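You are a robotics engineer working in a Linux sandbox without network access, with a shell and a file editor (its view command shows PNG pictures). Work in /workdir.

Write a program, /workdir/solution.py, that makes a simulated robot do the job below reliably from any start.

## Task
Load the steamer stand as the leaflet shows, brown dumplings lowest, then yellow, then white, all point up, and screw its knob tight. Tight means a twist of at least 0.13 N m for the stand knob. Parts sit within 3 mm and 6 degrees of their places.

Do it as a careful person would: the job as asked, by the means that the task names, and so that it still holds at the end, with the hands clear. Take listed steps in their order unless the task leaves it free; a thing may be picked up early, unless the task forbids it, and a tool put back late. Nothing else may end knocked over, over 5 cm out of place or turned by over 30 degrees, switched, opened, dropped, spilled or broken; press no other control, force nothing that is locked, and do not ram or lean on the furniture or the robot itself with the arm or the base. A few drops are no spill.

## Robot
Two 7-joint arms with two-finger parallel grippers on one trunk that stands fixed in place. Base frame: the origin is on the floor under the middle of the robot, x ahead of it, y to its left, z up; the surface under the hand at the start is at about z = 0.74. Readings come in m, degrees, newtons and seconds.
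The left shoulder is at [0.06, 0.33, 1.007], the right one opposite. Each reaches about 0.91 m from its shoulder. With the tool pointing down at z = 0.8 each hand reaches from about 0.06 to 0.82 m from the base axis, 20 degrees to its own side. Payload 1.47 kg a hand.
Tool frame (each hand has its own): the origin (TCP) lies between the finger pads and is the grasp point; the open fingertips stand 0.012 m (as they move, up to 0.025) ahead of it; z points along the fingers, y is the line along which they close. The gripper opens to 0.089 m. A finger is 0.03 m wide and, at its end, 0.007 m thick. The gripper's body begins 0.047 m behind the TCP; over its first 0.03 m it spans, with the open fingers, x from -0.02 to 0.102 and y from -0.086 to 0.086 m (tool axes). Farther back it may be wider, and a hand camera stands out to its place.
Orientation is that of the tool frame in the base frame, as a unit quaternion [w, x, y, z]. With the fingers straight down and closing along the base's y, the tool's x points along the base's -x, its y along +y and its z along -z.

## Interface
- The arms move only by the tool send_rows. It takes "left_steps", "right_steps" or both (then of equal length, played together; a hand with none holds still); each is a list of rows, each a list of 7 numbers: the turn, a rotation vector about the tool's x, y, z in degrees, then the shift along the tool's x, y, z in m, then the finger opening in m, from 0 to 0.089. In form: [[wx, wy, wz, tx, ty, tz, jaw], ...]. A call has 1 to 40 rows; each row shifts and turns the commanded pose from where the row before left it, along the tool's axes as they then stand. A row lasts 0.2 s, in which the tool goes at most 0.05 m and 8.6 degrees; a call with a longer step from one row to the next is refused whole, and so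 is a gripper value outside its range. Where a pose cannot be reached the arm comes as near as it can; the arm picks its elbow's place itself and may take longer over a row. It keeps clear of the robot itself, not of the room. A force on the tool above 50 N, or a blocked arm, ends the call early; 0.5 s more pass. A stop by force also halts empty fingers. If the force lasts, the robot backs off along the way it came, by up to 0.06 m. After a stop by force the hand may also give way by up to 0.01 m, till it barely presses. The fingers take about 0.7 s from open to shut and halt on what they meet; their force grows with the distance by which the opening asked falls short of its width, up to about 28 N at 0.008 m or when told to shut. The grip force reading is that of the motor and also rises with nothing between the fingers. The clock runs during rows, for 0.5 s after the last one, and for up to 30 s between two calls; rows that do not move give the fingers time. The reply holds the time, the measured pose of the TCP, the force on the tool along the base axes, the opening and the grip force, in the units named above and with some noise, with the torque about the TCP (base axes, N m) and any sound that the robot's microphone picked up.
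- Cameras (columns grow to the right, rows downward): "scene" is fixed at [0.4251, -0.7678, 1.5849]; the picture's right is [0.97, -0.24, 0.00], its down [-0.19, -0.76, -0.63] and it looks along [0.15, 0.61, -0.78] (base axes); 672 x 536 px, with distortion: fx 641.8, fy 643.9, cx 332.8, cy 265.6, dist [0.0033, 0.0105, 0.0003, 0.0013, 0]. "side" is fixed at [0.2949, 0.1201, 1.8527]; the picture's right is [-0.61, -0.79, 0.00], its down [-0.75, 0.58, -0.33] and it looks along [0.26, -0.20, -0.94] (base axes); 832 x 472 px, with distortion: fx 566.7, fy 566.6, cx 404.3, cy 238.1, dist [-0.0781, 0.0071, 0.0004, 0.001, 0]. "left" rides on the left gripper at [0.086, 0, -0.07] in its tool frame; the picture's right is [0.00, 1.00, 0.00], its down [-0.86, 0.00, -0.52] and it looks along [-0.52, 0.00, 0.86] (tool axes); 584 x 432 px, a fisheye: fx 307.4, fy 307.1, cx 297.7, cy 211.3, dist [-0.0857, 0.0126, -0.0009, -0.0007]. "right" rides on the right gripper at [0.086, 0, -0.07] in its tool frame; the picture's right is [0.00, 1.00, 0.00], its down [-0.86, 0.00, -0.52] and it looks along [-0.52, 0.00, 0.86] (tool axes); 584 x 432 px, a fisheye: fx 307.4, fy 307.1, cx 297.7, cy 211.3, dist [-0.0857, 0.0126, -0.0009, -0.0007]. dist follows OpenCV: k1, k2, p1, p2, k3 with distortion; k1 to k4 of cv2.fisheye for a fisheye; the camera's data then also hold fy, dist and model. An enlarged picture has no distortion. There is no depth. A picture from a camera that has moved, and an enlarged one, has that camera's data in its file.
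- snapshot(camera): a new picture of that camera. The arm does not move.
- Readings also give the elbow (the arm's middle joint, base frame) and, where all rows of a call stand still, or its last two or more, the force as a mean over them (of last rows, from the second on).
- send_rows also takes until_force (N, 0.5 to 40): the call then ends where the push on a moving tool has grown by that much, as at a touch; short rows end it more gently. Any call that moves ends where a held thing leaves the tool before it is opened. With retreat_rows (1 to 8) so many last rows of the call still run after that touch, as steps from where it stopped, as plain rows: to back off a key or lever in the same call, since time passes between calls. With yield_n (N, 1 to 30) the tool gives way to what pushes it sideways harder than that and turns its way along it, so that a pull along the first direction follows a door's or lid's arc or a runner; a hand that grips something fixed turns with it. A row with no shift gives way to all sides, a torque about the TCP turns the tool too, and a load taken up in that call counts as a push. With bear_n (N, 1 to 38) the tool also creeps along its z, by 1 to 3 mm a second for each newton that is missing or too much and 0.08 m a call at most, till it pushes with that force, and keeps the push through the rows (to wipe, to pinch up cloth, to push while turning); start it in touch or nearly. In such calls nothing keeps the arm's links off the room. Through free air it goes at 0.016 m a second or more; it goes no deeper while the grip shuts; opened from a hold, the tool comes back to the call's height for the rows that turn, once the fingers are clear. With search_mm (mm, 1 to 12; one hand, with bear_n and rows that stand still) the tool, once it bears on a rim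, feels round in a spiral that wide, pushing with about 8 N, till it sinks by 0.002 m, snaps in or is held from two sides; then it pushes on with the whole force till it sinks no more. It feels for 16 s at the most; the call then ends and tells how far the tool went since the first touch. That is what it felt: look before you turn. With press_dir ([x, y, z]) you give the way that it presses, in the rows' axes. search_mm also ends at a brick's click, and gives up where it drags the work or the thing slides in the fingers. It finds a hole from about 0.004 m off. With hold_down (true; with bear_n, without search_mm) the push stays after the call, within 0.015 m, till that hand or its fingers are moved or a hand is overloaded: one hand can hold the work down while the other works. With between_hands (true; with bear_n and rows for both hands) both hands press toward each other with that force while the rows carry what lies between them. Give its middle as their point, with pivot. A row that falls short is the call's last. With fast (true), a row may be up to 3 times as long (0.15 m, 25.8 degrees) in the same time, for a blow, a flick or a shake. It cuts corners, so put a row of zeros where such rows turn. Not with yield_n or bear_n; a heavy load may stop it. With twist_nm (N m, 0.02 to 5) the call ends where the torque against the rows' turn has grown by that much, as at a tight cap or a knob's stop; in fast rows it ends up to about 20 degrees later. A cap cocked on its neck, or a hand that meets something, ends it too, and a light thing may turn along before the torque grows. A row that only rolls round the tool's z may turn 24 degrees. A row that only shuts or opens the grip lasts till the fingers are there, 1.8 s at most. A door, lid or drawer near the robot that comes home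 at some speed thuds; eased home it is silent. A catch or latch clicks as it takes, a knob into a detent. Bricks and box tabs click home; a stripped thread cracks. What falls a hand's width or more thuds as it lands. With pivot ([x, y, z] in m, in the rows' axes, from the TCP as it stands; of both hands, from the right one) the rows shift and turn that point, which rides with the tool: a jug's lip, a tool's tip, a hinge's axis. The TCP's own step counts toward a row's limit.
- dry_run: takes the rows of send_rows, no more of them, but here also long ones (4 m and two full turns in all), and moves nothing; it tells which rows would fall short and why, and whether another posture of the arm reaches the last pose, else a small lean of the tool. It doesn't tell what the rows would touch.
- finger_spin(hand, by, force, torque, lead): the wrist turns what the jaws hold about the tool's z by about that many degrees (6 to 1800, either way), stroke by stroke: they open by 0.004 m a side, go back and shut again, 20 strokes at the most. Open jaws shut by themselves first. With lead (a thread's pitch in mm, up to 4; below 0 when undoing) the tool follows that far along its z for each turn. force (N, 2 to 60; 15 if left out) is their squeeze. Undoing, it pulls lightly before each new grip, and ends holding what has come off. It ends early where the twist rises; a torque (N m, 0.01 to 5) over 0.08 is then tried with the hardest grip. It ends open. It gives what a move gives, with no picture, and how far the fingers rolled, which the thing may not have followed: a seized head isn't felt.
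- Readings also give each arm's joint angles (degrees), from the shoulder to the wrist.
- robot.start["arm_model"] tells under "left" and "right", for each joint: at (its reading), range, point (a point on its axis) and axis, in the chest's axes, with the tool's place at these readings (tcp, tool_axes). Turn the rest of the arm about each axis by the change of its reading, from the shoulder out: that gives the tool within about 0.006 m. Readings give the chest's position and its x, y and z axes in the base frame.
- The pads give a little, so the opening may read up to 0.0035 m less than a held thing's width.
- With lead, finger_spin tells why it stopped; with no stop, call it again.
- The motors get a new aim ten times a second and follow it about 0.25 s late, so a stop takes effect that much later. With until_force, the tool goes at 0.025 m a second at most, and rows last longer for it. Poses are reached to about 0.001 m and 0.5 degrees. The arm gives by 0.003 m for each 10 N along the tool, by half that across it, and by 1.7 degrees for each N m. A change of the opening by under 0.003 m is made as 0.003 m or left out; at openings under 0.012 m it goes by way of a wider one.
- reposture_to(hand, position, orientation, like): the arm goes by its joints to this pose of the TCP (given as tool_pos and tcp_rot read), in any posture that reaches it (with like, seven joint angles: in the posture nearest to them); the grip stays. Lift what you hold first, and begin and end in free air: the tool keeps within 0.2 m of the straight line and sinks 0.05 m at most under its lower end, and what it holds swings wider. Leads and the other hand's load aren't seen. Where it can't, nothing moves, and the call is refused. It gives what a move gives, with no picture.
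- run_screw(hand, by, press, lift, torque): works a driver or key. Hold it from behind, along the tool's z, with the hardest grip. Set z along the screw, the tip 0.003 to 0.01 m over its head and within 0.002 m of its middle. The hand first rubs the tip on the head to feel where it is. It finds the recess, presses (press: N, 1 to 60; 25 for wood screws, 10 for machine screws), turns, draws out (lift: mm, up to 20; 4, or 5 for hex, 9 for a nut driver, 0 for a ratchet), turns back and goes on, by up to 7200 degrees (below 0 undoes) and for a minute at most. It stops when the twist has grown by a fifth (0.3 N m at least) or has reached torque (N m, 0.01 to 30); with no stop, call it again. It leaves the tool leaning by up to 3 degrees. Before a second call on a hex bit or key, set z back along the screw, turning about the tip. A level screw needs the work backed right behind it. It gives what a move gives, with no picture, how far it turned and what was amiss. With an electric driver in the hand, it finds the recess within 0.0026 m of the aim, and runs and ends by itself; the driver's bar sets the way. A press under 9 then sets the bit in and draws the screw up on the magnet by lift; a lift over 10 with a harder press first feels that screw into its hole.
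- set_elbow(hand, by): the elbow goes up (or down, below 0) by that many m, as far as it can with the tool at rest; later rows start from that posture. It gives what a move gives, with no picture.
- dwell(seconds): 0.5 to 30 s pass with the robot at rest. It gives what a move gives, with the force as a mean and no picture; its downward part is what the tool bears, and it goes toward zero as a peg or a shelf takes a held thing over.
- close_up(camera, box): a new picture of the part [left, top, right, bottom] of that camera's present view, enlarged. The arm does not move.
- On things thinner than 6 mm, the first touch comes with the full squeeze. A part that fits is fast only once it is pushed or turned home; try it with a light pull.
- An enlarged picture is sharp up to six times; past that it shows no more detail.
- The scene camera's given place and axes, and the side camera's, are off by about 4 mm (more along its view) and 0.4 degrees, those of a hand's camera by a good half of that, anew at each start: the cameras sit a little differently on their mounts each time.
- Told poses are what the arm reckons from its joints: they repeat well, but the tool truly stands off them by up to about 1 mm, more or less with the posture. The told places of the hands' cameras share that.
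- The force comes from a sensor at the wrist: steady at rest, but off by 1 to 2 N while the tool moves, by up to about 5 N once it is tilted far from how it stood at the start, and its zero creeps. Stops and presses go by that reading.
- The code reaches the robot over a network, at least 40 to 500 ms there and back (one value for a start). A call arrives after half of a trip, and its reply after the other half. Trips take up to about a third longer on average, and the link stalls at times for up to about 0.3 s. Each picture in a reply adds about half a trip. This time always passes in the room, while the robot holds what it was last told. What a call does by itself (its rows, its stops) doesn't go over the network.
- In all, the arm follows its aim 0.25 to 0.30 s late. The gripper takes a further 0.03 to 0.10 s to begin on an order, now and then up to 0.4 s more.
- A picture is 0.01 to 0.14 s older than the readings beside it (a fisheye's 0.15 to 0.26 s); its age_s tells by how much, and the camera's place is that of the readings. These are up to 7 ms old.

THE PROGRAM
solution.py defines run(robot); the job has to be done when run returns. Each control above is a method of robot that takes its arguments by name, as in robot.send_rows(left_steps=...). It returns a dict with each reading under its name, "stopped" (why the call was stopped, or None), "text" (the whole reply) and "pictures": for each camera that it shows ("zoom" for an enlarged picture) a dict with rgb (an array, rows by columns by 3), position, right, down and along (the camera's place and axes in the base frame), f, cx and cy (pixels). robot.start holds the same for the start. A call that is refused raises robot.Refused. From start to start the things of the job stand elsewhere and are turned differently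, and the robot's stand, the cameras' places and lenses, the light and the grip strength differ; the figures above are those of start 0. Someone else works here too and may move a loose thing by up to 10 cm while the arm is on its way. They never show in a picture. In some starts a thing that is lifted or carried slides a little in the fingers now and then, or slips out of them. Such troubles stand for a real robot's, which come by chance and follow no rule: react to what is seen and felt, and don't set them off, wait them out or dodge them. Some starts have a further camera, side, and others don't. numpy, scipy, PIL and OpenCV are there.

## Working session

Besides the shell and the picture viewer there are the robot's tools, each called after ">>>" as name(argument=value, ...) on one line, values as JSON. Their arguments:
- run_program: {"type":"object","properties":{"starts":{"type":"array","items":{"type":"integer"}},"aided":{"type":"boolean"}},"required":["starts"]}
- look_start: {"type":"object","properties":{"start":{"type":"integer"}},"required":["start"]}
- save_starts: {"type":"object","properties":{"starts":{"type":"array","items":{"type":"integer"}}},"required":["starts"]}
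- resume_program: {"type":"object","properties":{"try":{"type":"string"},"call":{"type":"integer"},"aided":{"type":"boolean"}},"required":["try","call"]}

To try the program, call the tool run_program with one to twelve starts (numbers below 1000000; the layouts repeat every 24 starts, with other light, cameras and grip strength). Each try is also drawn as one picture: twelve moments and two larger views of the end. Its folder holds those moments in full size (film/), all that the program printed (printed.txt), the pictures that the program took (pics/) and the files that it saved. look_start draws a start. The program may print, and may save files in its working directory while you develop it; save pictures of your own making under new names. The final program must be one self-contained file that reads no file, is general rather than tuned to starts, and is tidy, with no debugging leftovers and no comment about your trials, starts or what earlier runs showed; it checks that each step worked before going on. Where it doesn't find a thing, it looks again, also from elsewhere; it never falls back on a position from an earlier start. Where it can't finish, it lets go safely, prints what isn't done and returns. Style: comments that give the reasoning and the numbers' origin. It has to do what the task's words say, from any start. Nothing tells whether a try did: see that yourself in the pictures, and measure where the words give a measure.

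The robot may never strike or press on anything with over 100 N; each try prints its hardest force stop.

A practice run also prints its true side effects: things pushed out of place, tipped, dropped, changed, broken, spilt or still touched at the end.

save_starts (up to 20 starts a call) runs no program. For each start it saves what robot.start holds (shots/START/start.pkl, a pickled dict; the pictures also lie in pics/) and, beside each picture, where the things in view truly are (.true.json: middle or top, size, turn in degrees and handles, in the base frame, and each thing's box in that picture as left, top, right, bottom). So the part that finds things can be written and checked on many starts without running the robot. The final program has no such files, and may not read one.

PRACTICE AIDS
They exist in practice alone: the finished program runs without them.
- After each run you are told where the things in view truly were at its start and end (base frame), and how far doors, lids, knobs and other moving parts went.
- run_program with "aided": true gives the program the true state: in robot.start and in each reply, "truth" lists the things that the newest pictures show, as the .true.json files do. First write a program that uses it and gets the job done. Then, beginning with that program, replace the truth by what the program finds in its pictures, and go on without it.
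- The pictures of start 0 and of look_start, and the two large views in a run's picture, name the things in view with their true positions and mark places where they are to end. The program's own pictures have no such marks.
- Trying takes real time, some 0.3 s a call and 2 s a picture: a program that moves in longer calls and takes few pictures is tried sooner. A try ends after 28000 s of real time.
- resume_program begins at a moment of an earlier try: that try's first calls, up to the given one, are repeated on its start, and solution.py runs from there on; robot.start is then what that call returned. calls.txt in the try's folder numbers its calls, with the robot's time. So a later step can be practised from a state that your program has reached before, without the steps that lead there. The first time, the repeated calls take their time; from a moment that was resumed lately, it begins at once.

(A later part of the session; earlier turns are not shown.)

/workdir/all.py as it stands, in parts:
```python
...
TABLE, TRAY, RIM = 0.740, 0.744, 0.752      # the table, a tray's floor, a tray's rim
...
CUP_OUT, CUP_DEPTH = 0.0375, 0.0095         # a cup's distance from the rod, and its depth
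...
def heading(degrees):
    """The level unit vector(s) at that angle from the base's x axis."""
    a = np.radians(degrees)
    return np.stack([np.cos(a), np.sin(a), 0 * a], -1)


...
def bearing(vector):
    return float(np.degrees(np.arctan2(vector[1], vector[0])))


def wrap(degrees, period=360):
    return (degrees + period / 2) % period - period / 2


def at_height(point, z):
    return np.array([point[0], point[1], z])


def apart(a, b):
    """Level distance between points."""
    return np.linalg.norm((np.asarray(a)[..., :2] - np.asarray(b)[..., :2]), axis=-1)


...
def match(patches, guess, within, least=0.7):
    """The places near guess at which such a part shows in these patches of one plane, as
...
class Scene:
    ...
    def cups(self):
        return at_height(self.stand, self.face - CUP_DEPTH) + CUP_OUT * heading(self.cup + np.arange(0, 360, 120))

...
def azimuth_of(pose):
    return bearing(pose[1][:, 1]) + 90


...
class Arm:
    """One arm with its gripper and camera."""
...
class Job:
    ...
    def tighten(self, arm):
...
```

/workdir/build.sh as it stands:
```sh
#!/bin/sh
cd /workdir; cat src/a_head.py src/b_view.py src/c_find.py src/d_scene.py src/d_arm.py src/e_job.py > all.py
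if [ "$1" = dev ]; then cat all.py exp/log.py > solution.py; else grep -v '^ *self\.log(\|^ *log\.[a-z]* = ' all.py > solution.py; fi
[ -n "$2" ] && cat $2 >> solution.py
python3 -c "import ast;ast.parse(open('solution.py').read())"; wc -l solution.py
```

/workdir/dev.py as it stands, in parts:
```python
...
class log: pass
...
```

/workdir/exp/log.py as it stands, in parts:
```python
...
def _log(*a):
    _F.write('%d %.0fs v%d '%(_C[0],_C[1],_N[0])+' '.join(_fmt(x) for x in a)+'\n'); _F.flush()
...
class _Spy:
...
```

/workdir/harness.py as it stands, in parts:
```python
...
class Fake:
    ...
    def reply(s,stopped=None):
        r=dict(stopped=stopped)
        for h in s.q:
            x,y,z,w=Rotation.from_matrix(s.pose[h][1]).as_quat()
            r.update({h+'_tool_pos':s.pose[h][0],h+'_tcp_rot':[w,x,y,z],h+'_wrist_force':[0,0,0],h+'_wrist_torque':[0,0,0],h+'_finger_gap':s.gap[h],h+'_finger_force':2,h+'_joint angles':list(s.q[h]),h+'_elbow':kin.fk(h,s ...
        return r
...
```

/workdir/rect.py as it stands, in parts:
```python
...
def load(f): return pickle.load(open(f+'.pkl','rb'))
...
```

```bash
cd /workdir && for s in 72 73 75 76 77 80 81; do echo == $s; grep "stroke\|twists" runs/044_start$s/log.txt | cut -c1-300 | tail -4; done; python3 -c "
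import pickle
for t in pickle.load(open('runs/044_start74/last_truth.pk','rb')): print(t)" | cut -c1-260
```

```text
== 72
577 1121s v100 stroke 123.7 0.0296 [-5.4 -1.6000 12.4] 0.0300 0.0000 [-106.0]
584 1137s v100 stroke 124.1 0.0292 [-4.1 -1.8000 14.2] 0.0200 0.0000 [-106.0]
591 1150s v100 stroke -69.8 0.0292 [-1.1000 -0.9000 1.1000] -0.1000 0.0000 [-104.0]
599 1164s v100 twists [0 0 0.1400 0.1800 0.1900 0.2000 0.1900 0.2700 0.2800] [-0.9000 -1.6000 17.6] [-106.0]
== 73
520 813s v87 stroke 123.2 0.0297 [-3.7 2.6 12.3] 0.0200 0.0000 [-93.0]
527 827s v87 stroke 123.3 0.0297 [-3.3 3.9 12.1] 0.0300 0.0100 [-93.0]
534 838s v87 stroke -86.3 0.0297 [-0.3000 1.3000 1.1000] -0.0600 0.0000 [-93.0]
548 857s v87 twists [0 0 0.0700 0.0700 0.0700 0.1200 0.1400 0.1300 0.1900 0.1700 0.2000 0.2100 0.2100 0.2500 0.2900] [-4.1 2.1 18.8] [-96.0]
== 75
501 887s v84 stroke 120.0 0.0291 [-2.6 -0.6000 16.0] 0.0200 0.0000 [-95.0]
508 902s v84 stroke 119.9 0.0297 [-2.5 0.6000 16.1] 0.0300 -0.0100 [-95.0]
515 914s v84 stroke -61.9 0.0297 [1.1000 2.0 0.9000] -0.0600 0.0000 [-95.0]
535 945s v84 twists [0 0 0.0700 0.1000 0.0300 0.1400 0.1700 0.1000 0.0900 0.1700 0.1900 0.1400 0.1600 0.1800 0.2200 0.1300 0.1800 0.1200 0.1300 0.2500 0.2700] [3.5 1.8000 9.9] [-97.0]
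== 76
508 805s v84 stroke 120.6 0.0294 [-2.8 4.4 14.2] -0.0100 -0.0100 [-76.0]
515 818s v84 stroke 121.1 0.0294 [-3.4 5.6 14.4] 0.0300 0.0000 [-77.0]
522 828s v84 stroke -67.3 0.0291 [-0.5000 1.2000 0.4000] -0.0200 0.0000 [-76.0]
533 844s v84 twists [0 0 0.0800 0.0900 0.1000 0.1400 0.1700 0.2000 0.2200 0.2200 0.2500 0.2900] [-1.8000 2.3 18.9] [-78.0]
== 77
601 963s v115 stroke 120.0 0.0296 [-5.5 4.8 15.8] 0.0500 0.0200 [-10.0]
608 975s v115 stroke 120.4 0.0291 [-3.4 4.0 15.4] 0.0500 0.0200 [-10.0]
615 987s v115 stroke -54.9 0.0296 [-1.0000 1.5000 0.0000] -0.0700 0.0300 [-9.0]
630 1008s v115 twists [0 0 0.0700 0.1100 0.1300 0.1600 0.1700 0.1900 0.1400 0.2000 0.2100 0.1000 0.1500 0.2300 0.2400 0.2700] [-1.1000 3.4 18.3] [-13.0]
== 80
509 957s v86 stroke 123.8 0.0296 [-1.2000 1.9000 11.0] 0.0400 0.0100 [-102.0]
516 973s v86 stroke 123.4 0.0296 [-6.1 2.2 11.0] 0.0500 0.0100 [-102.0]
523 986s v86 stroke -90.1 0.0296 [-0.1000 0.2000 -0.1000] -0.0500 0.0100 [-102.0]
534 1004s v86 twists [0 0 0.0800 0.1000 0.1300 0.1800 0.1700 0.1600 0.2100 0.1400 0.2100 0.2700] [-1.6000 0.9000 16.7] [-104.0]
== 81
524 936s v89 stroke 116.5 0.0296 [-3.9 4.5 18.7] 0.0200 0.0100 [5.0]
531 950s v89 stroke 117.2 0.0296 [-2.6 4.2 17.0] 0.0300 0.0000 [5.0]
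538 963s v89 stroke -28.7 0.0296 [0.4000 0.6000 0.9000] -0.0800 0.0100 [5.0]
548 979s v89 twists [0 0 0.0900 0.1300 0.1100 0.1200 0.0900 0.1900 0.2000 0.2500 0.2500] [-2.3 1.0000 19.1] [4.0]
{'name': 'steamer stand', 'centre': [0.662, 0.073, 0.819], 'size': [0.12, 0.12, 0.159], 'yaw': -101.0, 'tilt': 0, 'foot_top_z': [0.74, 0.899]}
{'name': 'steamer plate', 'centre': [0.663, 0.073, 0.809], 'size': [0.131, 0.129, 0.022], 'yaw': -124.0, 'tilt': 0, 'foot_top_z': [0.798, 0.82]}
{'name': 'brown dumpling', 'centre': [0.664, 0.11, 0.772], 'size': [0.032, 0.032, 0.031], 'yaw': 58.0, 'tilt': 0, 'foot_top_z': [0.756, 0.787]}
{'name': 'brown dumpling', 'centre': [0.694, 0.051, 0.772], 'size': [0.032, 0.032, 0.031], 'yaw': 169.0, 'tilt': 0, 'foot_top_z': [0.756, 0.787]}
{'name': 'brown dumpling', 'centre': [0.63, 0.056, 0.772], 'size': [0.032, 0.032, 0.031], 'yaw': 113.0, 'tilt': 0, 'foot_top_z': [0.756, 0.787]}
{'name': 'spacer sleeve', 'centre': [0.663, 0.073, 0.787], 'size': [0.016, 0.016, 0.022], 'yaw': 106.0, 'tilt': 0, 'foot_top_z': [0.776, 0.798]}
{'name': 'steamer plate', 'centre': [0.662, 0.073, 0.765], 'size': [0.131, 0.129, 0.022], 'yaw': -124.0, 'tilt': 0, 'foot_top_z': [0.754, 0.776]}
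{'name': 'yellow dumpling', 'centre': [0.691, 0.054, 0.816], 'size': [0.032, 0.032, 0.031], 'yaw': 133.0, 'tilt': 0, 'foot_top_z': [0.8, 0.831]}
{'name': 'yellow dumpling', 'centre': [0.665, 0.112, 0.816], 'size': [0.032, 0.032, 0.031], 'yaw': 58.0, 'tilt': 0, 'foot_top_z': [0.8, 0.831]}
{'name': 'yellow dumpling', 'centre': [0.626, 0.057, 0.816], 'size': [0.032, 0.032, 0.031], 'yaw': 179.0, 'tilt': 0, 'foot_top_z': [0.8, 0.831]}
{'name': 'spacer sleeve', 'centre': [0.663, 0.073, 0.831], 'size': [0.016, 0.016, 0.022], 'yaw': 119.0, 'tilt': 0, 'foot_top_z': [0.82, 0.842]}
{'name': 'steamer plate', 'centre': [0.662, 0.073, 0.853], 'size': [0.131, 0.129, 0.022], 'yaw': -124.0, 'tilt': 0, 'foot_top_z': [0.842, 0.864]}
{'name': 'white dumpling', 'centre': [0.664, 0.112, 0.86], 'size': [0.032, 0.032, 0.031], 'yaw': 87.0, 'tilt': 0, 'foot_top_z': [0.844, 0.875]}
{'name': 'white dumpling', 'centre': [0.692, 0.054, 0.86], 'size': [0.032, 0.032, 0.031], 'yaw': -176.0, 'tilt': 0, 'foot_top_z': [0.844, 0.875]}
{'name': 'white dumpling', 'centre': [0.627, 0.058, 0.86], 'size': [0.032, 0.032, 0.031], 'yaw': -162.0, 'tilt': 0, 'foot_top_z': [0.844, 0.875]}
{'name': 'spacer sleeve', 'centre': [0.663, 0.073, 0.875], 'size': [0.016, 0.016, 0.022], 'yaw': 105.0, 'tilt': 0, 'foot_top_z': [0.864, 0.886]}
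```

```bash
cd /workdir && cat > exp/tt.py <<'EOF'

def _errs(T):
    P=[t for t in T if 'plate' in t['name']]; out={}
    for t in T:
        if 'dumpling' not in t['name']: continue
        c=np.array(t['centre']); p=[p for p in P if apart(p['centre'],c)<.05 and 0<c[2]-p['centre'][2]<.012]
        if not p: continue
        p=p[0]; cups=np.array(p['centre'])+CUP_OUT*heading(p['yaw']+90+np.arange(0,360,120)); k=apart(cups,c).argmin()
        b=bearing(cups[k]-p['centre']); e=(c-cups[k])*1e3
        out[t['name'][0],int(round(wrap(b-95)/120))]=(e[0],e[1])
    return ' '.join('%s%d:%.0f,%.0f'%(*k,*v) for k,v in sorted(out.items()))
_send=Arm.send
def _tsend(s,rows,**k):
    r=_send(s,rows,**k); T=s.reply.get('truth',[])
    st=[(t['centre'],t['yaw'],t['tilt']) for t in T if t['name'].endswith('stand')]
    _log(_sys._getframe(1).f_code.co_name,'r%.0f'%s.rolled,np.round(s.tcp*1e3,1).tolist().__str__(),np.round(s.force,1).tolist().__str__(),np.round(s.torque,2).tolist().__str__(),str(st),'\n      ',_errs(T)[:90],_errs(T)[90:])
    return r
Arm.send=_tsend
def _go(robot):
    st=robot.start
    st['pictures']={h:robot.snapshot(camera=h)['pictures'][h] for h in('left','right')}
    robot=_Spy(robot); job=Job(robot); s=job.scene
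    r=robot.snapshot(camera='scene'); T=r['truth']
    s.stand=at_height([t for t in T if t['name'].endswith('stand')][0]['centre'],TABLE)
    s.cup=[t for t in T if t['name'].endswith('plate')][0]['yaw']+90.
    s.plates,s.filled,s.knob_on=3,{0,1,2},True
    s.loose=dict.fromkeys(s.loose,0)
    arm=min(job.arms,key=lambda a:apart(a.shoulder,s.stand)); job.busy=arm
    job.tighten(arm)
    _log('final',_errs(robot.snapshot(camera='scene')['truth'])[:90],_errs(robot.snapshot(camera='scene')['truth'])[90:])
def run(robot): _go(robot)
EOF
./build.sh dev exp/tt.py
```

```text
1681 solution.py
```

>>> resume_program(try="044_start74", call=513, aided=true)

```text
start 74: the program ran to its end; ended at 1038 s after 87 calls; force stops 0; side effects: none; picture: runs/045_start74/film.png
truly, at the start (base frame, m): steamer stand middle [0.664, 0.07, 0.819], turned -93.0 degrees; steamer plate middle [0.572, 0.327, 0.755], turned -79.0 degrees; brown dumpling middle [0.544, -0.089, 0.759], turned 91.0 degrees; brown dumpling middle [0.63, -0.158, 0.759], turned 131.0 degrees; brown dumpling middle [0.859, -0.194, 0.755], turned 105.0 degrees; spacer sleeve middle [0.527, -0.312, 0.755], turned 91.0 degrees; steamer plate middle [0.693, 0.431, 0.755], turned -79.0 degrees; yellow dumpling middle [0.629, -0.088, 0.759], turned 100.0 degrees; yellow dumpling middle [0.697, -0.238, 0.759], turned 63.0 degrees; yellow dumpling middle [0.546, -0.229, 0.759], turned 180.0 degrees; spacer sleeve middle [0.593, -0.311, 0.755], turned 91.0 degrees; steamer plate middle [0.722, 0.274, 0.755], turned -79.0 degrees; white dumpling middle [0.714, -0.087, 0.759], turned 109.0 degrees; white dumpling middle [0.545, -0.159, 0.759], turned 149.0 degrees; white dumpling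 middle [0.631, -0.228, 0.759], turned -171.0 degrees; spacer sleeve middle [0.659, -0.311, 0.755], turned 91.0 degrees
truly, at the end (base frame, m): steamer stand middle [0.669, 0.072, 0.819], turned -98.0 degrees; steamer plate middle [0.669, 0.072, 0.809], turned -121.0 degrees; brown dumpling middle [0.668, 0.109, 0.772], turned 61.0 degrees; brown dumpling middle [0.7, 0.052, 0.772], turned 171.0 degrees; brown dumpling middle [0.637, 0.053, 0.772], turned 117.0 degrees; spacer sleeve middle [0.669, 0.072, 0.787], turned 109.0 degrees; steamer plate middle [0.669, 0.072, 0.765], turned -121.0 degrees; yellow dumpling middle [0.699, 0.053, 0.816], turned 133.0 degrees; yellow dumpling middle [0.669, 0.11, 0.816], turned 58.0 degrees; yellow dumpling middle [0.635, 0.054, 0.816], turned -178.0 degrees; spacer sleeve middle [0.669, 0.072, 0.831], turned 122.0 degrees; steamer plate middle [0.669, 0.072, 0.853], turned -121.0 degrees; white dumpling middle [0.67, 0.11, 0.86], turned 88.0 degrees; white dumpling middle [0.703, 0.054, 0.86], turned -178.0 degrees; white dumpling middle [0.637, 0.055, 0.86], turned -149.0 degrees; spacer sleeve middle [0.669, 0.072, 0.875], turned 108.0 degrees
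```

```bash
cd /workdir && ls runs | tail -3 && cut -c1-200 runs/045_start74/log.txt | tail -150
```

```text
044_start80
044_start81
045_start74
15 903s v2 press r-132 [665.5, 72.3, 915.1] [-4.3, 0.0, 3.3] [0.03, -0.04, 0.02] [([0.665, 0.072, 0.82], -93.0, 0)] 
       b-1:-1,-2 b0:-1,-1 b1:1,-1 w-1:1,1 w0:1,1 w1:1,1 y-1:-2,-1 y0:-0,1 y1:-1,-0 
16 906s v2 roll r124 [666.8, 73.1, 914.5] [-0.1, -0.2, 4.1] [0.09, 0.02, 0.02] [([0.666, 0.072, 0.819], -94.0, 0)] 
       b-1:-0,-0 b0:-2,-0 b1:2,-1 w-1:2,0 w0:1,1 w1:0,1 y-1:-1,-0 y0:-1,1 y1:-0,-0 
16 906s v2 stroke 124.2 0.0297 [-0.1000 -0.2000 4.1] 0.0200 0.0000 [-94.0]
17 908s v2 press r124 [666.7, 73.1, 914.5] [1.7, -0.4, 1.5] [0.1, -0.05, 0.0] [([0.666, 0.072, 0.82], -94.0, 0)] 
       b-1:-0,-0 b0:-2,-0 b1:2,-1 w-1:2,0 w0:1,1 w1:0,1 y-1:-1,1 y0:-1,2 y1:-0,1 
18 909s v2 grip r124 [665.9, 72.7, 914.3] [-0.8, -0.4, 0.8] [0.03, -0.12, 0.01] [([0.666, 0.072, 0.819], -95.0, 0)] 
       b-1:-0,-0 b0:-2,-0 b1:1,-1 w-1:2,1 w0:1,2 w1:0,2 y-1:-1,1 y0:-1,2 y1:-1,1 
19 912s v2 roll r-125 [666.4, 72.8, 914.0] [-0.1, -0.3, 0.7] [0.01, -0.03, 0.0] [([0.666, 0.072, 0.819], -95.0, 0)] 
       b-1:-0,-0 b0:-2,-0 b1:1,-1 w-1:2,1 w0:1,2 w1:0,2 y-1:-1,1 y0:-1,2 y1:-1,1 
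20 914s v2 move r-125 [666.5, 72.6, 914.3] [-0.5, -0.3, 0.6] [0.01, -0.08, 0.0] [([0.666, 0.072, 0.819], -95.0, 0)] 
       b-1:-0,-0 b0:-2,-0 b1:1,-1 w-1:2,1 w0:1,2 w1:0,2 y-1:-1,1 y0:-1,2 y1:-1,1 
21 915s v2 grip r-124 [666.6, 72.7, 914.3] [-0.3, -0.3, 0.7] [0.01, -0.1, 0.0] [([0.666, 0.072, 0.819], -95.0, 0)] 
       b-1:-0,-0 b0:-2,-0 b1:1,-1 w-1:2,1 w0:1,2 w1:0,2 y-1:-1,1 y0:-1,2 y1:-1,1 
22 917s v2 press r-124 [666.5, 72.7, 914.3] [0.2, 0.5, 5.6] [0.0, 0.06, -0.02] [([0.666, 0.072, 0.819], -95.0, 0)] 
       b-1:-0,-0 b0:-2,-0 b1:1,-1 w-1:2,1 w0:1,2 w1:0,2 y-1:-1,1 y0:-1,2 y1:-1,1 
23 921s v2 roll r125 [667.2, 72.9, 913.5] [-0.5, 1.2, 7.3] [0.1, 0.05, 0.02] [([0.667, 0.072, 0.819], -95.0, 0)] 
       b-1:-1,-0 b0:-2,-0 b1:1,-1 w-1:2,2 w0:0,1 w1:1,2 y-1:-2,1 y0:-1,2 y1:-1,1 
23 921s v2 stroke 124.7 0.0297 [-0.5000 1.2000 7.3] 0.0200 0.0000 [-95.0]
24 922s v2 press r125 [667.0, 72.9, 913.6] [2.1, 0.1, 1.1] [0.02, -0.13, 0.0] [([0.667, 0.072, 0.82], -95.0, 0)] 
       b-1:-0,-0 b0:-1,-0 b1:2,-1 w-1:2,2 w0:0,1 w1:1,2 y-1:-2,1 y0:-1,2 y1:-1,1 
25 923s v2 grip r125 [666.2, 72.6, 913.5] [-0.7, -0.4, 0.7] [0.03, -0.11, 0.0] [([0.667, 0.072, 0.819], -95.0, 0)] 
       b-1:-0,-0 b0:-1,-0 b1:2,-1 w-1:2,2 w0:0,1 w1:1,2 y-1:-2,1 y0:-1,2 y1:-1,1 
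26 926s v2 roll r-125 [666.3, 72.3, 913.7] [-0.7, -0.5, 0.8] [0.05, -0.12, -0.01] [([0.667, 0.072, 0.819], -95.0, 0)] 
       b-1:-0,-0 b0:-1,-0 b1:2,-1 w-1:2,2 w0:0,1 w1:1,2 y-1:-2,1 y0:-1,2 y1:-1,1 
27 928s v2 move r-125 [666.9, 72.7, 913.2] [-0.4, -0.4, 0.5] [0.04, -0.06, 0.0] [([0.667, 0.072, 0.819], -95.0, 0)] 
       b-1:-0,-0 b0:-1,-0 b1:2,-1 w-1:2,2 w0:0,1 w1:1,2 y-1:-2,1 y0:-1,2 y1:-1,1 
28 929s v2 grip r-125 [666.9, 72.8, 913.2] [-0.1, -0.3, 0.6] [0.03, -0.08, -0.01] [([0.667, 0.072, 0.819], -95.0, 0)] 
       b-1:-0,-0 b0:-1,-0 b1:2,-1 w-1:2,2 w0:0,1 w1:1,2 y-1:-2,1 y0:-1,2 y1:-1,1 
29 931s v2 press r-124 [667.0, 72.7, 913.1] [-3.6, 0.9, 8.6] [0.1, 0.06, -0.01] [([0.667, 0.072, 0.819], -95.0, 0)] 
       b-1:-0,-0 b0:-1,-0 b1:2,-1 w-1:2,2 w0:0,1 w1:1,2 y-1:-2,1 y0:-1,2 y1:-1,1 
30 935s v2 roll r124 [667.4, 72.8, 912.0] [-2.5, 1.8, 7.7] [0.18, -0.14, 0.01] [([0.667, 0.072, 0.819], -95.0, 0)] 
       b-1:-1,-1 b0:-2,-0 b1:1,-1 w-1:2,2 w0:0,1 w1:1,1 y-1:-1,-0 y0:-1,1 y1:-1,1 
30 935s v2 stroke 123.6 0.0297 [-2.5 1.8000 7.7] 0.0100 0.0000 [-95.0]
31 936s v2 press r124 [667.4, 72.8, 912.0] [1.4, 0.6, 2.4] [0.1, -0.25, 0.0] [([0.667, 0.072, 0.819], -95.0, 0)] 
       b-1:-1,-1 b0:-2,-0 b1:1,-1 w-1:2,2 w0:0,1 w1:1,1 y-1:-1,-0 y0:-1,1 y1:-1,1 
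32 938s v2 grip r124 [666.4, 72.2, 911.8] [-0.9, -0.8, 0.8] [0.09, -0.14, 0.0] [([0.667, 0.072, 0.819], -95.0, 0)] 
       b-1:-1,-1 b0:-2,-0 b1:1,-1 w-1:2,2 w0:0,1 w1:1,1 y-1:-1,-0 y0:-1,1 y1:-1,1 
33 941s v2 roll r-124 [666.7, 72.0, 911.9] [-0.3, -0.5, 0.9] [0.04, -0.06, 0.0] [([0.667, 0.072, 0.819], -95.0, 0)] 
       b-1:-1,-1 b0:-2,-0 b1:1,-1 w-1:2,2 w0:0,1 w1:1,1 y-1:-1,-0 y0:-1,1 y1:-1,1 
34 942s v2 move r-124 [666.7, 72.7, 912.5] [-0.6, -0.4, 0.8] [0.04, -0.11, 0.0] [([0.667, 0.072, 0.819], -95.0, 0)] 
       b-1:-1,-1 b0:-2,-0 b1:1,-1 w-1:2,2 w0:0,1 w1:1,1 y-1:-1,-0 y0:-1,1 y1:-1,1 
35 943s v2 grip r-124 [666.9, 72.8, 912.4] [0.3, -0.3, 0.8] [0.03, -0.11, 0.02] [([0.667, 0.072, 0.819], -95.0, 0)] 
       b-1:-1,-1 b0:-2,-0 b1:1,-1 w-1:2,2 w0:0,1 w1:1,1 y-1:-2,-0 y0:-1,1 y1:-1,1 
36 945s v2 press r-124 [667.0, 72.8, 912.4] [-4.2, 1.4, 10.1] [0.07, 0.04, 0.01] [([0.667, 0.072, 0.819], -95.0, 0)] 
       b-1:-1,-1 b0:-2,-0 b1:1,-1 w-1:2,2 w0:0,1 w1:1,1 y-1:-1,-0 y0:-1,1 y1:-1,1 
37 950s v2 roll r124 [667.5, 72.5, 911.4] [-4.6, 1.9, 10.7] [0.15, 0.07, 0.03] [([0.667, 0.072, 0.819], -95.0, 0)] 
       b-1:-1,-1 b0:-2,-1 b1:1,-1 w-1:2,2 w0:0,1 w1:1,1 y-1:-1,-0 y0:-1,1 y1:-1,1 
37 950s v2 stroke 124.0 0.0293 [-4.6 1.9000 10.7] 0.0300 0.0000 [-95.0]
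38 952s v2 press r124 [667.5, 72.5, 911.5] [-0.7, -0.3, 0.7] [0.1, -0.13, 0.03] [([0.667, 0.072, 0.819], -95.0, 0)] 
       b-1:-0,-1 b0:-2,-1 b1:1,-1 w-1:2,2 w0:0,1 w1:1,1 y-1:-1,-0 y0:0,1 y1:-1,1 
39 953s v2 grip r124 [667.5, 72.5, 911.4] [-0.7, -0.4, 0.5] [0.03, -0.11, 0.01] [([0.667, 0.072, 0.819], -95.0, 0)] 
       b-1:-0,-1 b0:-2,-1 b1:1,-1 w-1:2,2 w0:0,1 w1:1,1 y-1:-1,-0 y0:0,1 y1:-1,1 
40 956s v2 roll r-125 [667.2, 72.4, 911.1] [-1.0, -0.1, 0.5] [0.0, -0.16, -0.01] [([0.667, 0.072, 0.819], -95.0, 0)] 
       b-1:-0,-1 b0:-2,-1 b1:1,-1 w-1:2,2 w0:0,1 w1:1,1 y-1:-1,-0 y0:0,1 y1:-1,1 
41 957s v2 move r-125 [665.6, 73.1, 912.3] [-0.6, -0.1, 0.5] [0.0, -0.1, 0.0] [([0.667, 0.072, 0.819], -95.0, 0)] 
       b-1:-0,-1 b0:-2,-1 b1:1,-1 w-1:2,2 w0:0,1 w1:1,1 y-1:-1,-0 y0:0,1 y1:-1,1 
42 958s v2 grip r-125 [666.7, 73.3, 912.6] [1.7, 0.2, 0.5] [-0.02, -0.1, 0.02] [([0.667, 0.072, 0.82], -95.0, 0)] 
       b-1:-1,-1 b0:-2,-1 b1:1,-1 w-1:2,2 w0:0,1 w1:1,1 y-1:-2,-0 y0:-1,1 y1:-1,1 
43 960s v2 press r-125 [666.9, 73.2, 912.4] [-2.7, 2.1, 12.0] [0.05, 0.01, 0.0] [([0.667, 0.072, 0.819], -95.0, 0)] 
       b-1:-0,-1 b0:-1,-1 b1:2,-1 w-1:2,1 w0:0,1 w1:1,1 y-1:-2,-0 y0:-1,1 y1:-1,-0 
44 964s v2 roll r125 [666.2, 72.0, 911.1] [-4.5, 2.3, 11.9] [0.06, -0.16, 0.02] [([0.667, 0.072, 0.819], -95.0, 0)] 
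       b-1:-1,-1 b0:-2,-1 b1:1,-1 w-1:2,1 w0:0,1 w1:1,1 y-1:-2,-0 y0:-1,1 y1:-1,-0 
44 964s v2 stroke 124.6 0.0293 [-4.5 2.3 11.9] 0.0200 0.0000 [-95.0]
45 966s v2 press r125 [666.1, 72.1, 911.1] [1.3, -2.2, 0.8] [-0.01, -0.25, -0.01] [([0.667, 0.072, 0.819], -95.0, 0)] 
       b-1:-0,-1 b0:-1,-1 b1:2,-1 w-1:2,1 w0:0,1 w1:1,1 y-1:-2,-0 y0:-1,1 y1:-1,-0 
46 967s v2 grip r125 [665.7, 72.8, 910.9] [-0.8, -0.3, 0.5] [0.02, -0.13, 0.0] [([0.667, 0.072, 0.819], -95.0, 0)] 
       b-1:-0,-1 b0:-1,-1 b1:2,-1 w-1:2,1 w0:0,1 w1:1,1 y-1:-2,-0 y0:-1,1 y1:-1,-0 
47 970s v2 roll r-125 [666.0, 73.0, 910.8] [-0.4, -0.7, 1.1] [0.08, -0.07, 0.0] [([0.667, 0.072, 0.819], -95.0, 0)] 
       b-1:-0,-1 b0:-1,-1 b1:2,-1 w-1:2,1 w0:0,1 w1:1,1 y-1:-2,-0 y0:-1,1 y1:-1,-0 
48 972s v2 move r-125 [666.4, 72.0, 911.2] [-0.3, -0.3, 0.7] [0.02, -0.06, 0.0] [([0.667, 0.072, 0.819], -95.0, 0)] 
       b-1:-0,-1 b0:-1,-1 b1:2,-1 w-1:2,1 w0:0,1 w1:1,1 y-1:-2,-0 y0:-1,1 y1:-1,-0 
49 974s v2 grip r-125 [666.9, 72.2, 911.4] [1.8, -0.3, 0.8] [0.04, -0.07, 0.0] [([0.667, 0.072, 0.82], -95.0, 0)] 
       b-1:-0,-1 b0:-1,-1 b1:2,-1 w-1:1,1 w0:0,1 w1:1,1 y-1:-2,-0 y0:-1,1 y1:-1,-0 
50 975s v2 press r-125 [667.2, 72.2, 911.2] [-4.1, 1.8, 11.3] [0.1, 0.07, 0.02] [([0.667, 0.072, 0.819], -95.0, 0)] 
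       b-1:-0,-1 b0:-1,-1 b1:2,-1 w-1:2,1 w0:0,1 w1:1,1 y-1:-2,-0 y0:-1,1 y1:-1,-0 
51 979s v2 roll r124 [667.7, 72.4, 909.7] [-4.6, 3.0, 11.8] [0.0, -0.19, 0.03] [([0.667, 0.072, 0.819], -95.0, 0)] 
       b-1:0,-1 b0:-1,-1 b1:1,-2 w-1:2,1 w0:1,1 w1:1,1 y-1:-1,0 y0:-0,1 y1:-1,0 
51 979s v2 stroke 123.5 0.0297 [-4.6 3.0 11.8] 0.0300 0.0000 [-95.0]
52 980s v2 press r124 [667.6, 72.4, 909.7] [0.9, 1.4, 0.6] [-0.12, -0.29, 0.02] [([0.667, 0.072, 0.82], -95.0, 0)] 
       b-1:0,-1 b0:-1,-1 b1:1,-2 w-1:2,1 w0:1,1 w1:1,1 y-1:-1,0 y0:-0,1 y1:-1,0 
53 982s v2 grip r124 [666.5, 71.7, 909.7] [-0.6, -0.1, 0.5] [-0.01, -0.1, -0.01] [([0.667, 0.072, 0.819], -95.0, 0)] 
       b-1:-1,-1 b0:-1,-1 b1:1,-2 w-1:2,1 w0:0,1 w1:1,1 y-1:-1,0 y0:-0,1 y1:-1,-1 
54 985s v2 roll r-124 [667.0, 71.8, 909.9] [-0.7, -0.1, 0.6] [0.0, -0.11, 0.01] [([0.667, 0.072, 0.819], -95.0, 0)] 
       b-1:-1,-1 b0:-1,-1 b1:1,-2 w-1:2,1 w0:0,1 w1:1,1 y-1:-1,0 y0:-0,1 y1:-1,-1 
55 986s v2 move r-124 [666.3, 72.5, 911.1] [-0.6, -0.4, 0.5] [0.03, -0.1, 0.0] [([0.667, 0.072, 0.819], -95.0, 0)] 
       b-1:-1,-1 b0:-1,-1 b1:1,-2 w-1:2,1 w0:0,1 w1:1,1 y-1:-1,0 y0:-0,1 y1:-1,-1 
56 988s v2 grip r-124 [667.1, 72.9, 911.3] [1.9, 0.0, 1.0] [0.03, -0.1, 0.0] [([0.667, 0.072, 0.82], -95.0, 0)] 
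       b-1:-1,-1 b0:-1,-1 b1:1,-2 w-1:2,1 w0:0,1 w1:1,1 y-1:-1,0 y0:-0,1 y1:-1,0 
57 989s v2 press r-124 [667.2, 72.9, 911.2] [-3.0, 2.2, 11.9] [0.05, 0.06, -0.01] [([0.667, 0.072, 0.819], -95.0, 0)] 
       b-1:-1,-1 b0:-1,-1 b1:1,-2 w-1:2,1 w0:0,1 w1:1,1 y-1:-1,0 y0:-0,1 y1:-1,-1 
58 994s v2 roll r124 [667.1, 72.3, 909.7] [-3.4, 1.0, 11.9] [0.1, -0.1, 0.0] [([0.667, 0.072, 0.819], -95.0, 0)] 
       b-1:0,-1 b0:-1,-1 b1:1,-2 w-1:2,1 w0:0,1 w1:1,1 y-1:-1,0 y0:-0,1 y1:-1,-1 
58 994s v2 stroke 124.1 0.0297 [-3.4 1.0000 11.9] 0.0000 0.0000 [-95.0]
59 996s v2 press r125 [666.7, 72.4, 909.8] [2.0, -2.0, 0.9] [0.03, -0.1, 0.01] [([0.667, 0.072, 0.82], -95.0, 0)] 
       b-1:-1,-1 b0:-1,-1 b1:1,-2 w-1:2,1 w0:0,1 w1:1,1 y-1:-2,0 y0:-0,1 y1:-1,-1 
60 997s v2 grip r125 [666.2, 72.9, 909.7] [-0.4, -0.2, 0.6] [0.01, -0.08, 0.0] [([0.667, 0.072, 0.819], -95.0, 0)] 
       b-1:0,-1 b0:-1,-1 b1:2,-2 w-1:1,1 w0:0,1 w1:1,2 y-1:-2,0 y0:-1,1 y1:-1,0 
61 1000s v2 roll r-125 [667.1, 72.8, 909.0] [-0.4, -0.1, 0.4] [0.02, -0.09, 0.0] [([0.667, 0.072, 0.819], -95.0, 0)] 
       b-1:0,-1 b0:-1,-1 b1:2,-2 w-1:1,1 w0:0,1 w1:1,2 y-1:-2,0 y0:-1,1 y1:-1,0 
62 1001s v2 move r-124 [666.3, 72.8, 910.6] [-0.5, -0.3, 0.7] [0.02, -0.08, -0.01] [([0.667, 0.072, 0.819], -95.0, 0)] 
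       b-1:0,-1 b0:-1,-1 b1:2,-2 w-1:1,1 w0:0,1 w1:1,2 y-1:-2,0 y0:-1,1 y1:-1,0 
63 1002s v2 grip r-124 [666.6, 73.1, 910.7] [2.0, -0.2, 0.7] [0.04, -0.07, -0.01] [([0.666, 0.072, 0.82], -95.0, 0)] 
       b-1:0,-1 b0:-1,-0 b1:1,-2 w-1:2,1 w0:1,1 w1:1,2 y-1:-2,0 y0:-1,1 y1:-1,0 
64 1004s v2 press r-124 [666.7, 73.1, 910.6] [-3.0, 2.0, 12.0] [0.07, 0.08, -0.03] [([0.667, 0.072, 0.819], -95.0, 0)] 
       b-1:0,-1 b0:-1,-0 b1:2,-2 w-1:1,1 w0:0,1 w1:1,2 y-1:-2,0 y0:-1,1 y1:-1,0 
65 1009s v2 roll r123 [666.8, 72.4, 909.6] [-6.0, 2.9, 12.3] [0.0, -0.14, 0.04] [([0.667, 0.072, 0.82], -95.0, 0)] 
       b-1:-1,-1 b0:-2,-1 b1:1,-2 w-1:2,1 w0:0,1 w1:1,1 y-1:-2,0 y0:-0,1 y1:-1,0 
65 1009s v2 stroke 123.4 0.0293 [-6.0 2.9 12.3] 0.0400 -0.0100 [-95.0]
66 1010s v2 press r124 [666.7, 72.5, 909.6] [-1.5, 0.5, 0.8] [-0.16, -0.24, -0.01] [([0.667, 0.072, 0.82], -95.0, 0)] 
       b-1:-1,-1 b0:-2,-1 b1:1,-2 w-1:2,1 w0:0,1 w1:1,2 y-1:-2,0 y0:-0,1 y1:-1,0 
67 1012s v2 grip r124 [666.7, 72.5, 909.6] [-0.6, -0.3, 0.5] [0.02, -0.1, 0.0] [([0.667, 0.072, 0.819], -95.0, 0)] 
       b-1:-1,-1 b0:-2,-1 b1:1,-2 w-1:2,1 w0:0,1 w1:1,2 y-1:-2,0 y0:-0,1 y1:-1,0 
68 1015s v2 roll r-124 [665.9, 72.4, 909.7] [-0.4, -0.4, 0.6] [0.03, -0.07, 0.0] [([0.667, 0.072, 0.819], -95.0, 0)] 
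       b-1:-1,-1 b0:-2,-1 b1:1,-2 w-1:2,1 w0:0,1 w1:1,2 y-1:-2,0 y0:-0,1 y1:-1,0 
69 1016s v2 move r-124 [667.0, 72.6, 908.7] [-0.4, -0.4, 0.6] [0.04, -0.07, 0.0] [([0.667, 0.072, 0.819], -95.0, 0)] 
       b-1:-1,-1 b0:-2,-1 b1:1,-2 w-1:2,1 w0:0,1 w1:1,2 y-1:-2,0 y0:-0,1 y1:-1,0 
70 1018s v2 grip r-124 [667.0, 72.6, 908.9] [-0.4, -0.4, 0.6] [0.04, -0.09, 0.0] [([0.667, 0.072, 0.819], -95.0, 0)] 
       b-1:-1,-1 b0:-2,-1 b1:1,-2 w-1:2,1 w0:0,1 w1:1,2 y-1:-2,0 y0:-0,1 y1:-1,0 
71 1019s v2 press r-124 [667.2, 72.6, 908.9] [-5.8, 1.7, 12.5] [0.12, 0.18, 0.02] [([0.667, 0.072, 0.819], -95.0, 0)] 
       b-1:-1,-1 b0:-2,-1 b1:1,-2 w-1:2,1 w0:0,1 w1:1,1 y-1:-1,0 y0:-0,1 y1:-1,0 
72 1021s v2 STOPPED stopped in row 4 (left hand): the torque grew by the amount asked; the commanded pose is n ow the measured one
72 1021s v2 roll r-81 [667.3, 72.6, 908.7] [-0.1, 0.0, 1.2] [0.07, -0.1, -0.05] [([0.667, 0.072, 0.819], -95.0, 0)] 
       b-1:-1,-1 b0:-2,-1 b1:1,-2 w-1:2,1 w0:0,1 w1:1,2 y-1:-2,0 y0:-0,1 y1:-1,0 
72 1021s v2 stroke -81.2 0.0293 [-0.1000 0.0000 1.2000] -0.0500 0.0000 [-95.0]
73 1022s v2 press r-81 [667.5, 72.5, 908.7] [-6.0, 2.2, 13.9] [0.18, 0.16, -0.02] [([0.667, 0.072, 0.819], -95.0, 0)] 
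       b-1:-1,-1 b0:-1,-1 b1:1,-2 w-1:2,1 w0:0,1 w1:1,1 y-1:-1,0 y0:-0,1 y1:-1,0 
74 1024s v2 press r-78 [667.6, 72.8, 908.5] [-6.9, 2.2, 15.1] [0.1, 0.2, 0.13] [([0.667, 0.072, 0.819], -96.0, 0)] 
       b-1:0,-1 b0:-1,-1 b1:1,-2 w-1:2,1 w0:1,1 w1:1,1 y-1:-2,0 y0:-1,1 y1:-2,0 
75 1025s v2 press r-74 [669.4, 73.1, 908.7] [-5.3, 2.5, 15.1] [0.06, 0.05, 0.11] [([0.669, 0.072, 0.819], -97.0, 0)] 
       b-1:-0,-1 b0:-2,-0 b1:0,-1 w-1:2,1 w0:0,1 w1:0,2 y-1:-1,-0 y0:0,2 y1:-2,1 
76 1027s v2 press r-70 [669.7, 73.0, 908.6] [-3.0, 1.7, 16.3] [0.26, 0.09, 0.16] [([0.669, 0.072, 0.819], -97.0, 0)] 
       b-1:-0,-1 b0:-2,-0 b1:1,-2 w-1:2,1 w0:1,1 w1:1,2 y-1:-1,0 y0:-1,1 y1:-0,0 
77 1028s v2 press r-66 [669.8, 73.0, 908.6] [-4.1, 2.1, 17.4] [0.08, 0.08, 0.2] [([0.669, 0.072, 0.819], -97.0, 0)] 
       b-1:-0,-1 b0:-2,-0 b1:2,-2 w-1:2,1 w0:0,1 w1:2,1 y-1:-1,0 y0:0,1 y1:-0,0 
78 1030s v2 press r-63 [669.9, 72.9, 908.4] [-5.0, 1.9, 18.6] [0.13, 0.07, 0.25] [([0.669, 0.072, 0.819], -97.0, 0)] 
       b-1:-0,-1 b0:-2,-0 b1:2,-2 w-1:3,1 w0:0,1 w1:2,1 y-1:-2,0 y0:-1,1 y1:-1,0 
79 1032s v2 press r-59 [670.1, 72.9, 908.4] [-5.2, 2.3, 18.6] [0.11, 0.05, 0.24] [([0.67, 0.072, 0.819], -98.0, 0)] 
       b-1:-0,-1 b0:-1,-0 b1:2,-1 w-1:2,1 w0:0,1 w1:1,1 y-1:-2,0 y0:-1,1 y1:-1,0 
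79 1032s v2 twists [0 0 0.1300 0.1100 0.1600 0.2000 0.2500 0.2400] [-5.2 2.3 18.6] [-98.0]
80 1033s v2 press r-59 [669.5, 72.9, 908.4] [2.0, -0.7, 0.6] [-0.08, -0.33, 0.04] [([0.669, 0.072, 0.819], -98.0, 0)] 
       b-1:-1,-1 b0:-2,-0 b1:1,-1 w-1:2,1 w0:0,1 w1:1,1 y-1:-1,0 y0:-1,1 y1:-1,0 
81 1034s v2 grip r-59 [667.4, 72.8, 908.2] [-0.7, -0.5, 0.6] [0.06, -0.11, -0.01] [([0.669, 0.072, 0.819], -98.0, 0)] 
       b-1:-1,-1 b0:-2,-0 b1:1,-1 w-1:2,1 w0:0,1 w1:1,1 y-1:-2,0 y0:-1,1 y1:-1,0 
82 1036s v2 move r-59 [667.6, 72.6, 968.4] [-0.5, -0.3, 0.6] [0.02, -0.07, 0.0] [([0.669, 0.072, 0.819], -98.0, 0)] 
       b-1:-1,-1 b0:-2,-0 b1:1,-1 w-1:2,1 w0:0,1 w1:1,1 y-1:-2,0 y0:-1,1 y1:-1,0 
83 1037s v2 roll r-3 [668.2, 72.2, 968.4] [-0.7, -1.2, 0.2] [0.14, -0.15, 0.0] [([0.669, 0.072, 0.819], -98.0, 0)] 
       b-1:-1,-1 b0:-2,-0 b1:1,-1 w-1:2,1 w0:0,1 w1:1,1 y-1:-2,0 y0:-1,1 y1:-1,0 
85 1037s v2 final b-1:-1,-1 b0:-2,-0 b1:1,-1 w-1:2,1 w0:0,1 w1:1,1 y-1:-2,0 y0:-1,1 y1:-1,0 
```

```bash
cd /workdir; grep -h " seat \| turned " runs/044_start7[345]/log.txt | cut -c1-110; cat > t48.py <<'EOF'
from dev import *
import re
A=[]
for run in sorted(glob.glob('runs/'+sys.argv[1])):
    prev=''
    for l in open(run+'/log.txt'):
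        m=re.match(r'\d+ \d+s v(\d+) placed <(\w+) \[(\S+) (\S+) \S+\] s\S+ tilt\S+> \[(\S+) (\S+) ',l)
        if m:
            d=pickle.load(open(glob.glob(run+'/v%03d_*'%int(m[1]))[0],'rb')); T=d['truth']
            f=np.array([float(m[3]),float(m[4]),0]); me=np.array([float(m[5]),float(m[6])])*1e3
            D=[t for t in T if m[2] in t['name'] and apart(t['centre'],f)<.01]
            if not D: continue
            c=np.array(D[0]['centre']); p=[p for p in T if 'plate' in p['name'] and apart(p['centre'],c)<.05 and 0<c[2]-p['centre'][2]<.012]
            if not p: continue
            p=p[0]; cups=np.array(p['centre'])+CUP_OUT*heading(p['yaw']+90+np.arange(0,360,120)); e=(c-cups[apart(cups,c).argmin()])[:2]*1e3
            az=azimuth_of((d['tcp'],d['R'])); B=np.array([heading(az)[:2],heading(az+90)[:2]])
            A.append([*B@me,*B@e,d['gap']>.06,'nudge' in prev])
        if ' near ' not in l: prev=l
A=np.array(A,float)
for name,s in(('first',(A[:,4]==0)&(A[:,5]==0)),('nudged',A[:,5]==1),('final',A[:,4]==1)):
    a=A[s]; print(name,len(a),'true mean',a[:,2:4].mean(0).round(2),'std',a[:,2:4].std(0).round(2),'meas-true',(a[:,:2]-a[:,2:4]).mean(0).round(2),(a[:,:2]-a[:,2:4]).std(0).round(2))
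print(A[A[:,5]==1][:,:4].round(1).tolist())
EOF
python3 t48.py '044_*'
```

```text
61 105s v13 seat -0.0003 [-0.5000 0.5000 -0.1000] 0.0157
62 105s v14 turned 0.6681 <plate [0.6309 0.0484 0.7536] s0.75 tilt0.5 cup-147.2> | truth steamer plate [1.9, 0
174 277s v35 seat 0.0001 [-1.9000 0.3000 0.1000] 0.0157
203 322s v38 seat -0.0005 [-0.9000 0.2000 0.4000] 0.0157
204 322s v39 turned -0.2042 <plate [0.6317 0.0490 0.7976] s0.83 tilt0.2 cup-147.0> | truth steamer plate [1.7,
308 478s v59 seat 0.0001 [-2.1 0.0000 0.9000] 0.0161
336 519s v62 seat -0.0006 [-0.7000 -0.3000 0.3000] 0.0157
337 519s v63 turned -0.9001 <plate [0.6321 0.0483 0.8414] s0.67 tilt0.8 cup-147.1> | truth steamer plate [2.0,
436 671s v82 seat 0.0006 [-0.8000 1.1000 -0.1000] 0.0157
460 703s v85 seat 0.0006 [-2.0 0.2000 -0.8000] 0.0301
60 117s v13 seat 0.0007 [-1.1000 1.4000 -0.1000] 0.0156
61 117s v14 turned -1.2241 <plate [0.6651 0.0736 0.7545] s0.75 tilt0.3 cup-145.3> | truth steamer plate [1.1, 
158 285s v33 seat 0.0004 [-0.3000 -0.5000 1.2000] 0.0156
233 423s v47 seat 0.0002 [-0.6000 -0.6000 -0.4000] 0.0156
234 423s v48 turned -1.1781 <plate [0.6664 0.0730 0.7982] s0.67 tilt0.2 cup-145.0> | truth steamer plate [1.3,
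341 605s v68 seat -0.0005 [-0.5000 -0.2000 0.3000] 0.0161
370 652s v71 seat 0.0006 [-1.3000 0.3000 0.9000] 0.0156
371 652s v72 turned -0.9946 <plate [0.6657 0.0742 0.8424] s0.92 tilt0.1 cup-145.4> | truth steamer plate [0.7,
470 814s v91 seat 0.0165 [-1.0000 -0.5000 -0.4000] 0.0156
483 832s v93 seat -0.0004 [-0.7000 -0.7000 0.5000] 0.0156
506 867s v96 seat 0.0008 [-0.2000 -0.6000 0.5000] 0.0297
60 118s v13 seat -0.0009 [-0.4000 0.7000 -0.7000] 0.0159
61 118s v14 turned 0.1119 <plate [0.5537 -0.0206 0.7536] s0.67 tilt0.3 cup-148.3> | truth steamer plate [1.8, 
160 296s v33 seat -0.0002 [1.3000 0.0000 0.7000] 0.0156
189 345s v36 seat -0.0006 [-0.7000 0.4000 -0.4000] 0.0156
190 345s v37 turned 0.8933 <plate [0.5536 -0.0210 0.7977] s0.67 tilt0.4 cup90.6> | truth steamer plate [0.7, -
290 519s v56 seat -0.0001 [1.9000 0.0000 1.3000] 0.0159
319 567s v59 seat -0.0007 [-0.9000 0.7000 -0.1000] 0.0156
320 567s v60 turned 0.1574 <plate [0.5535 -0.0217 0.8415] s0.67 tilt0.8 cup-149.8> | truth steamer plate [0.7,
422 740s v79 seat -0.0004 [1.2000 1.1000 1.2000] 0.0156
445 775s v82 seat 0.0012 [1.3000 2.3 0.9000] 0.0297Traceback (most recent call last):
  File "/workdir/t48.py", line 16, in <module>
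    az=azimuth_of((d['tcp'],d['R'])); B=np.array([heading(az)[:2],heading(az+90)[:2]])
       ^^^^^^^^^^
NameError: name 'azimuth_of' is not defined
```

```bash
cd /workdir && sed -i "s/az=azimuth_of((d\['tcp'\],d\['R'\]))/az=bearing(d['R'][:,1])+90/" t48.py && python3 t48.py '044_*'; grep -n " feel \| over \| rod \| seat \| turned " runs/044_start73/log.txt | sed -n '28,44p' | cut -c1-140
```

```text
first 71 true mean [-0.12 -0.28] std [1.1  1.19] meas-true [0.03 0.11] [0.57 0.47]
nudged 14 true mean [-0.14  0.14] std [1.48 0.9 ] meas-true [0.19 0.04] [0.36 0.55]
final 73 true mean [ 0.12 -0.2 ] std [1.03 1.  ] meas-true [ 0.09 -0.04] [0.73 0.84]
[[0.3, -0.3, 0.3, -0.1], [-0.7, -0.5, -1.1, -0.3], [-0.4, -0.5, -0.4, -1.6], [-1.8, 0.2, -1.8, 0.4], [-1.2, 0.6, -2.1, 0.2], [1.6, -0.5, 1.2, -0.8], [0.2, 1.4, -0.4, 1.8], [1.4, -0.3, 1.6, 1.0], [3.5, 1.0, 3.4, 1.1], [-0.4, 0.2, -1.1, -0.1], [-0.9, -0.5, -0.6, -0.9], [-1.3, 0.5, -1.6, -0.1], [1.2, 0.4, 1.3, 0.2], [-1.0, 0.9, -0.6, 1.4]]
106:202 317s v38 feel -0.0059 [0.4000 -0.4000 0.0000]
107:203 322s v38 seat -0.0005 [-0.9000 0.2000 0.4000] 0.0157
108:204 322s v39 turned -0.2042 <plate [0.6317 0.0490 0.7976] s0.83 tilt0.2 cup-147.0> | truth steamer plate [1.7, 1.0, -0.4] tilt 1
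170:300 464s v59 rod [-0.0010 0.0005 0.1590] 0.3799
171:302 468s v59 over [-0.0006 0.0001 -0.0141] [-0.3708 -0.2785 -0.0768]
172:302 468s v59 feel 0.0019 [0.0000 0.0000 0.0000]
173:303 469s v59 feel 0.0003 [0.1000 -0.2000 -0.1000]
174:304 470s v59 feel -0.0010 [0.1000 0.0000 -0.1000]
175:305 471s v59 feel -0.0019 [0.5000 -0.1000 -0.1000]
176:306 472s v59 feel -0.0041 [0.5000 0.0000 0.1000]
177:307 474s v59 feel -0.0052 [0.5000 0.0000 0.3000]
178:308 478s v59 seat 0.0001 [-2.1 0.0000 0.9000] 0.0161
185:328 506s v62 rod [0.0016 0.0012 0.1590] 0.6174
186:330 510s v62 over [-0.0004 -0.0001 -0.0142] [0.0623 -0.2254 -0.1629]
187:330 510s v62 feel 0.0018 [0.0000 0.0000 0.0000]
188:331 511s v62 feel 0.0003 [-0.1000 0.3000 -0.3000]
189:332 512s v62 feel -0.0013 [-0.1000 0.1000 -0.2000]
```

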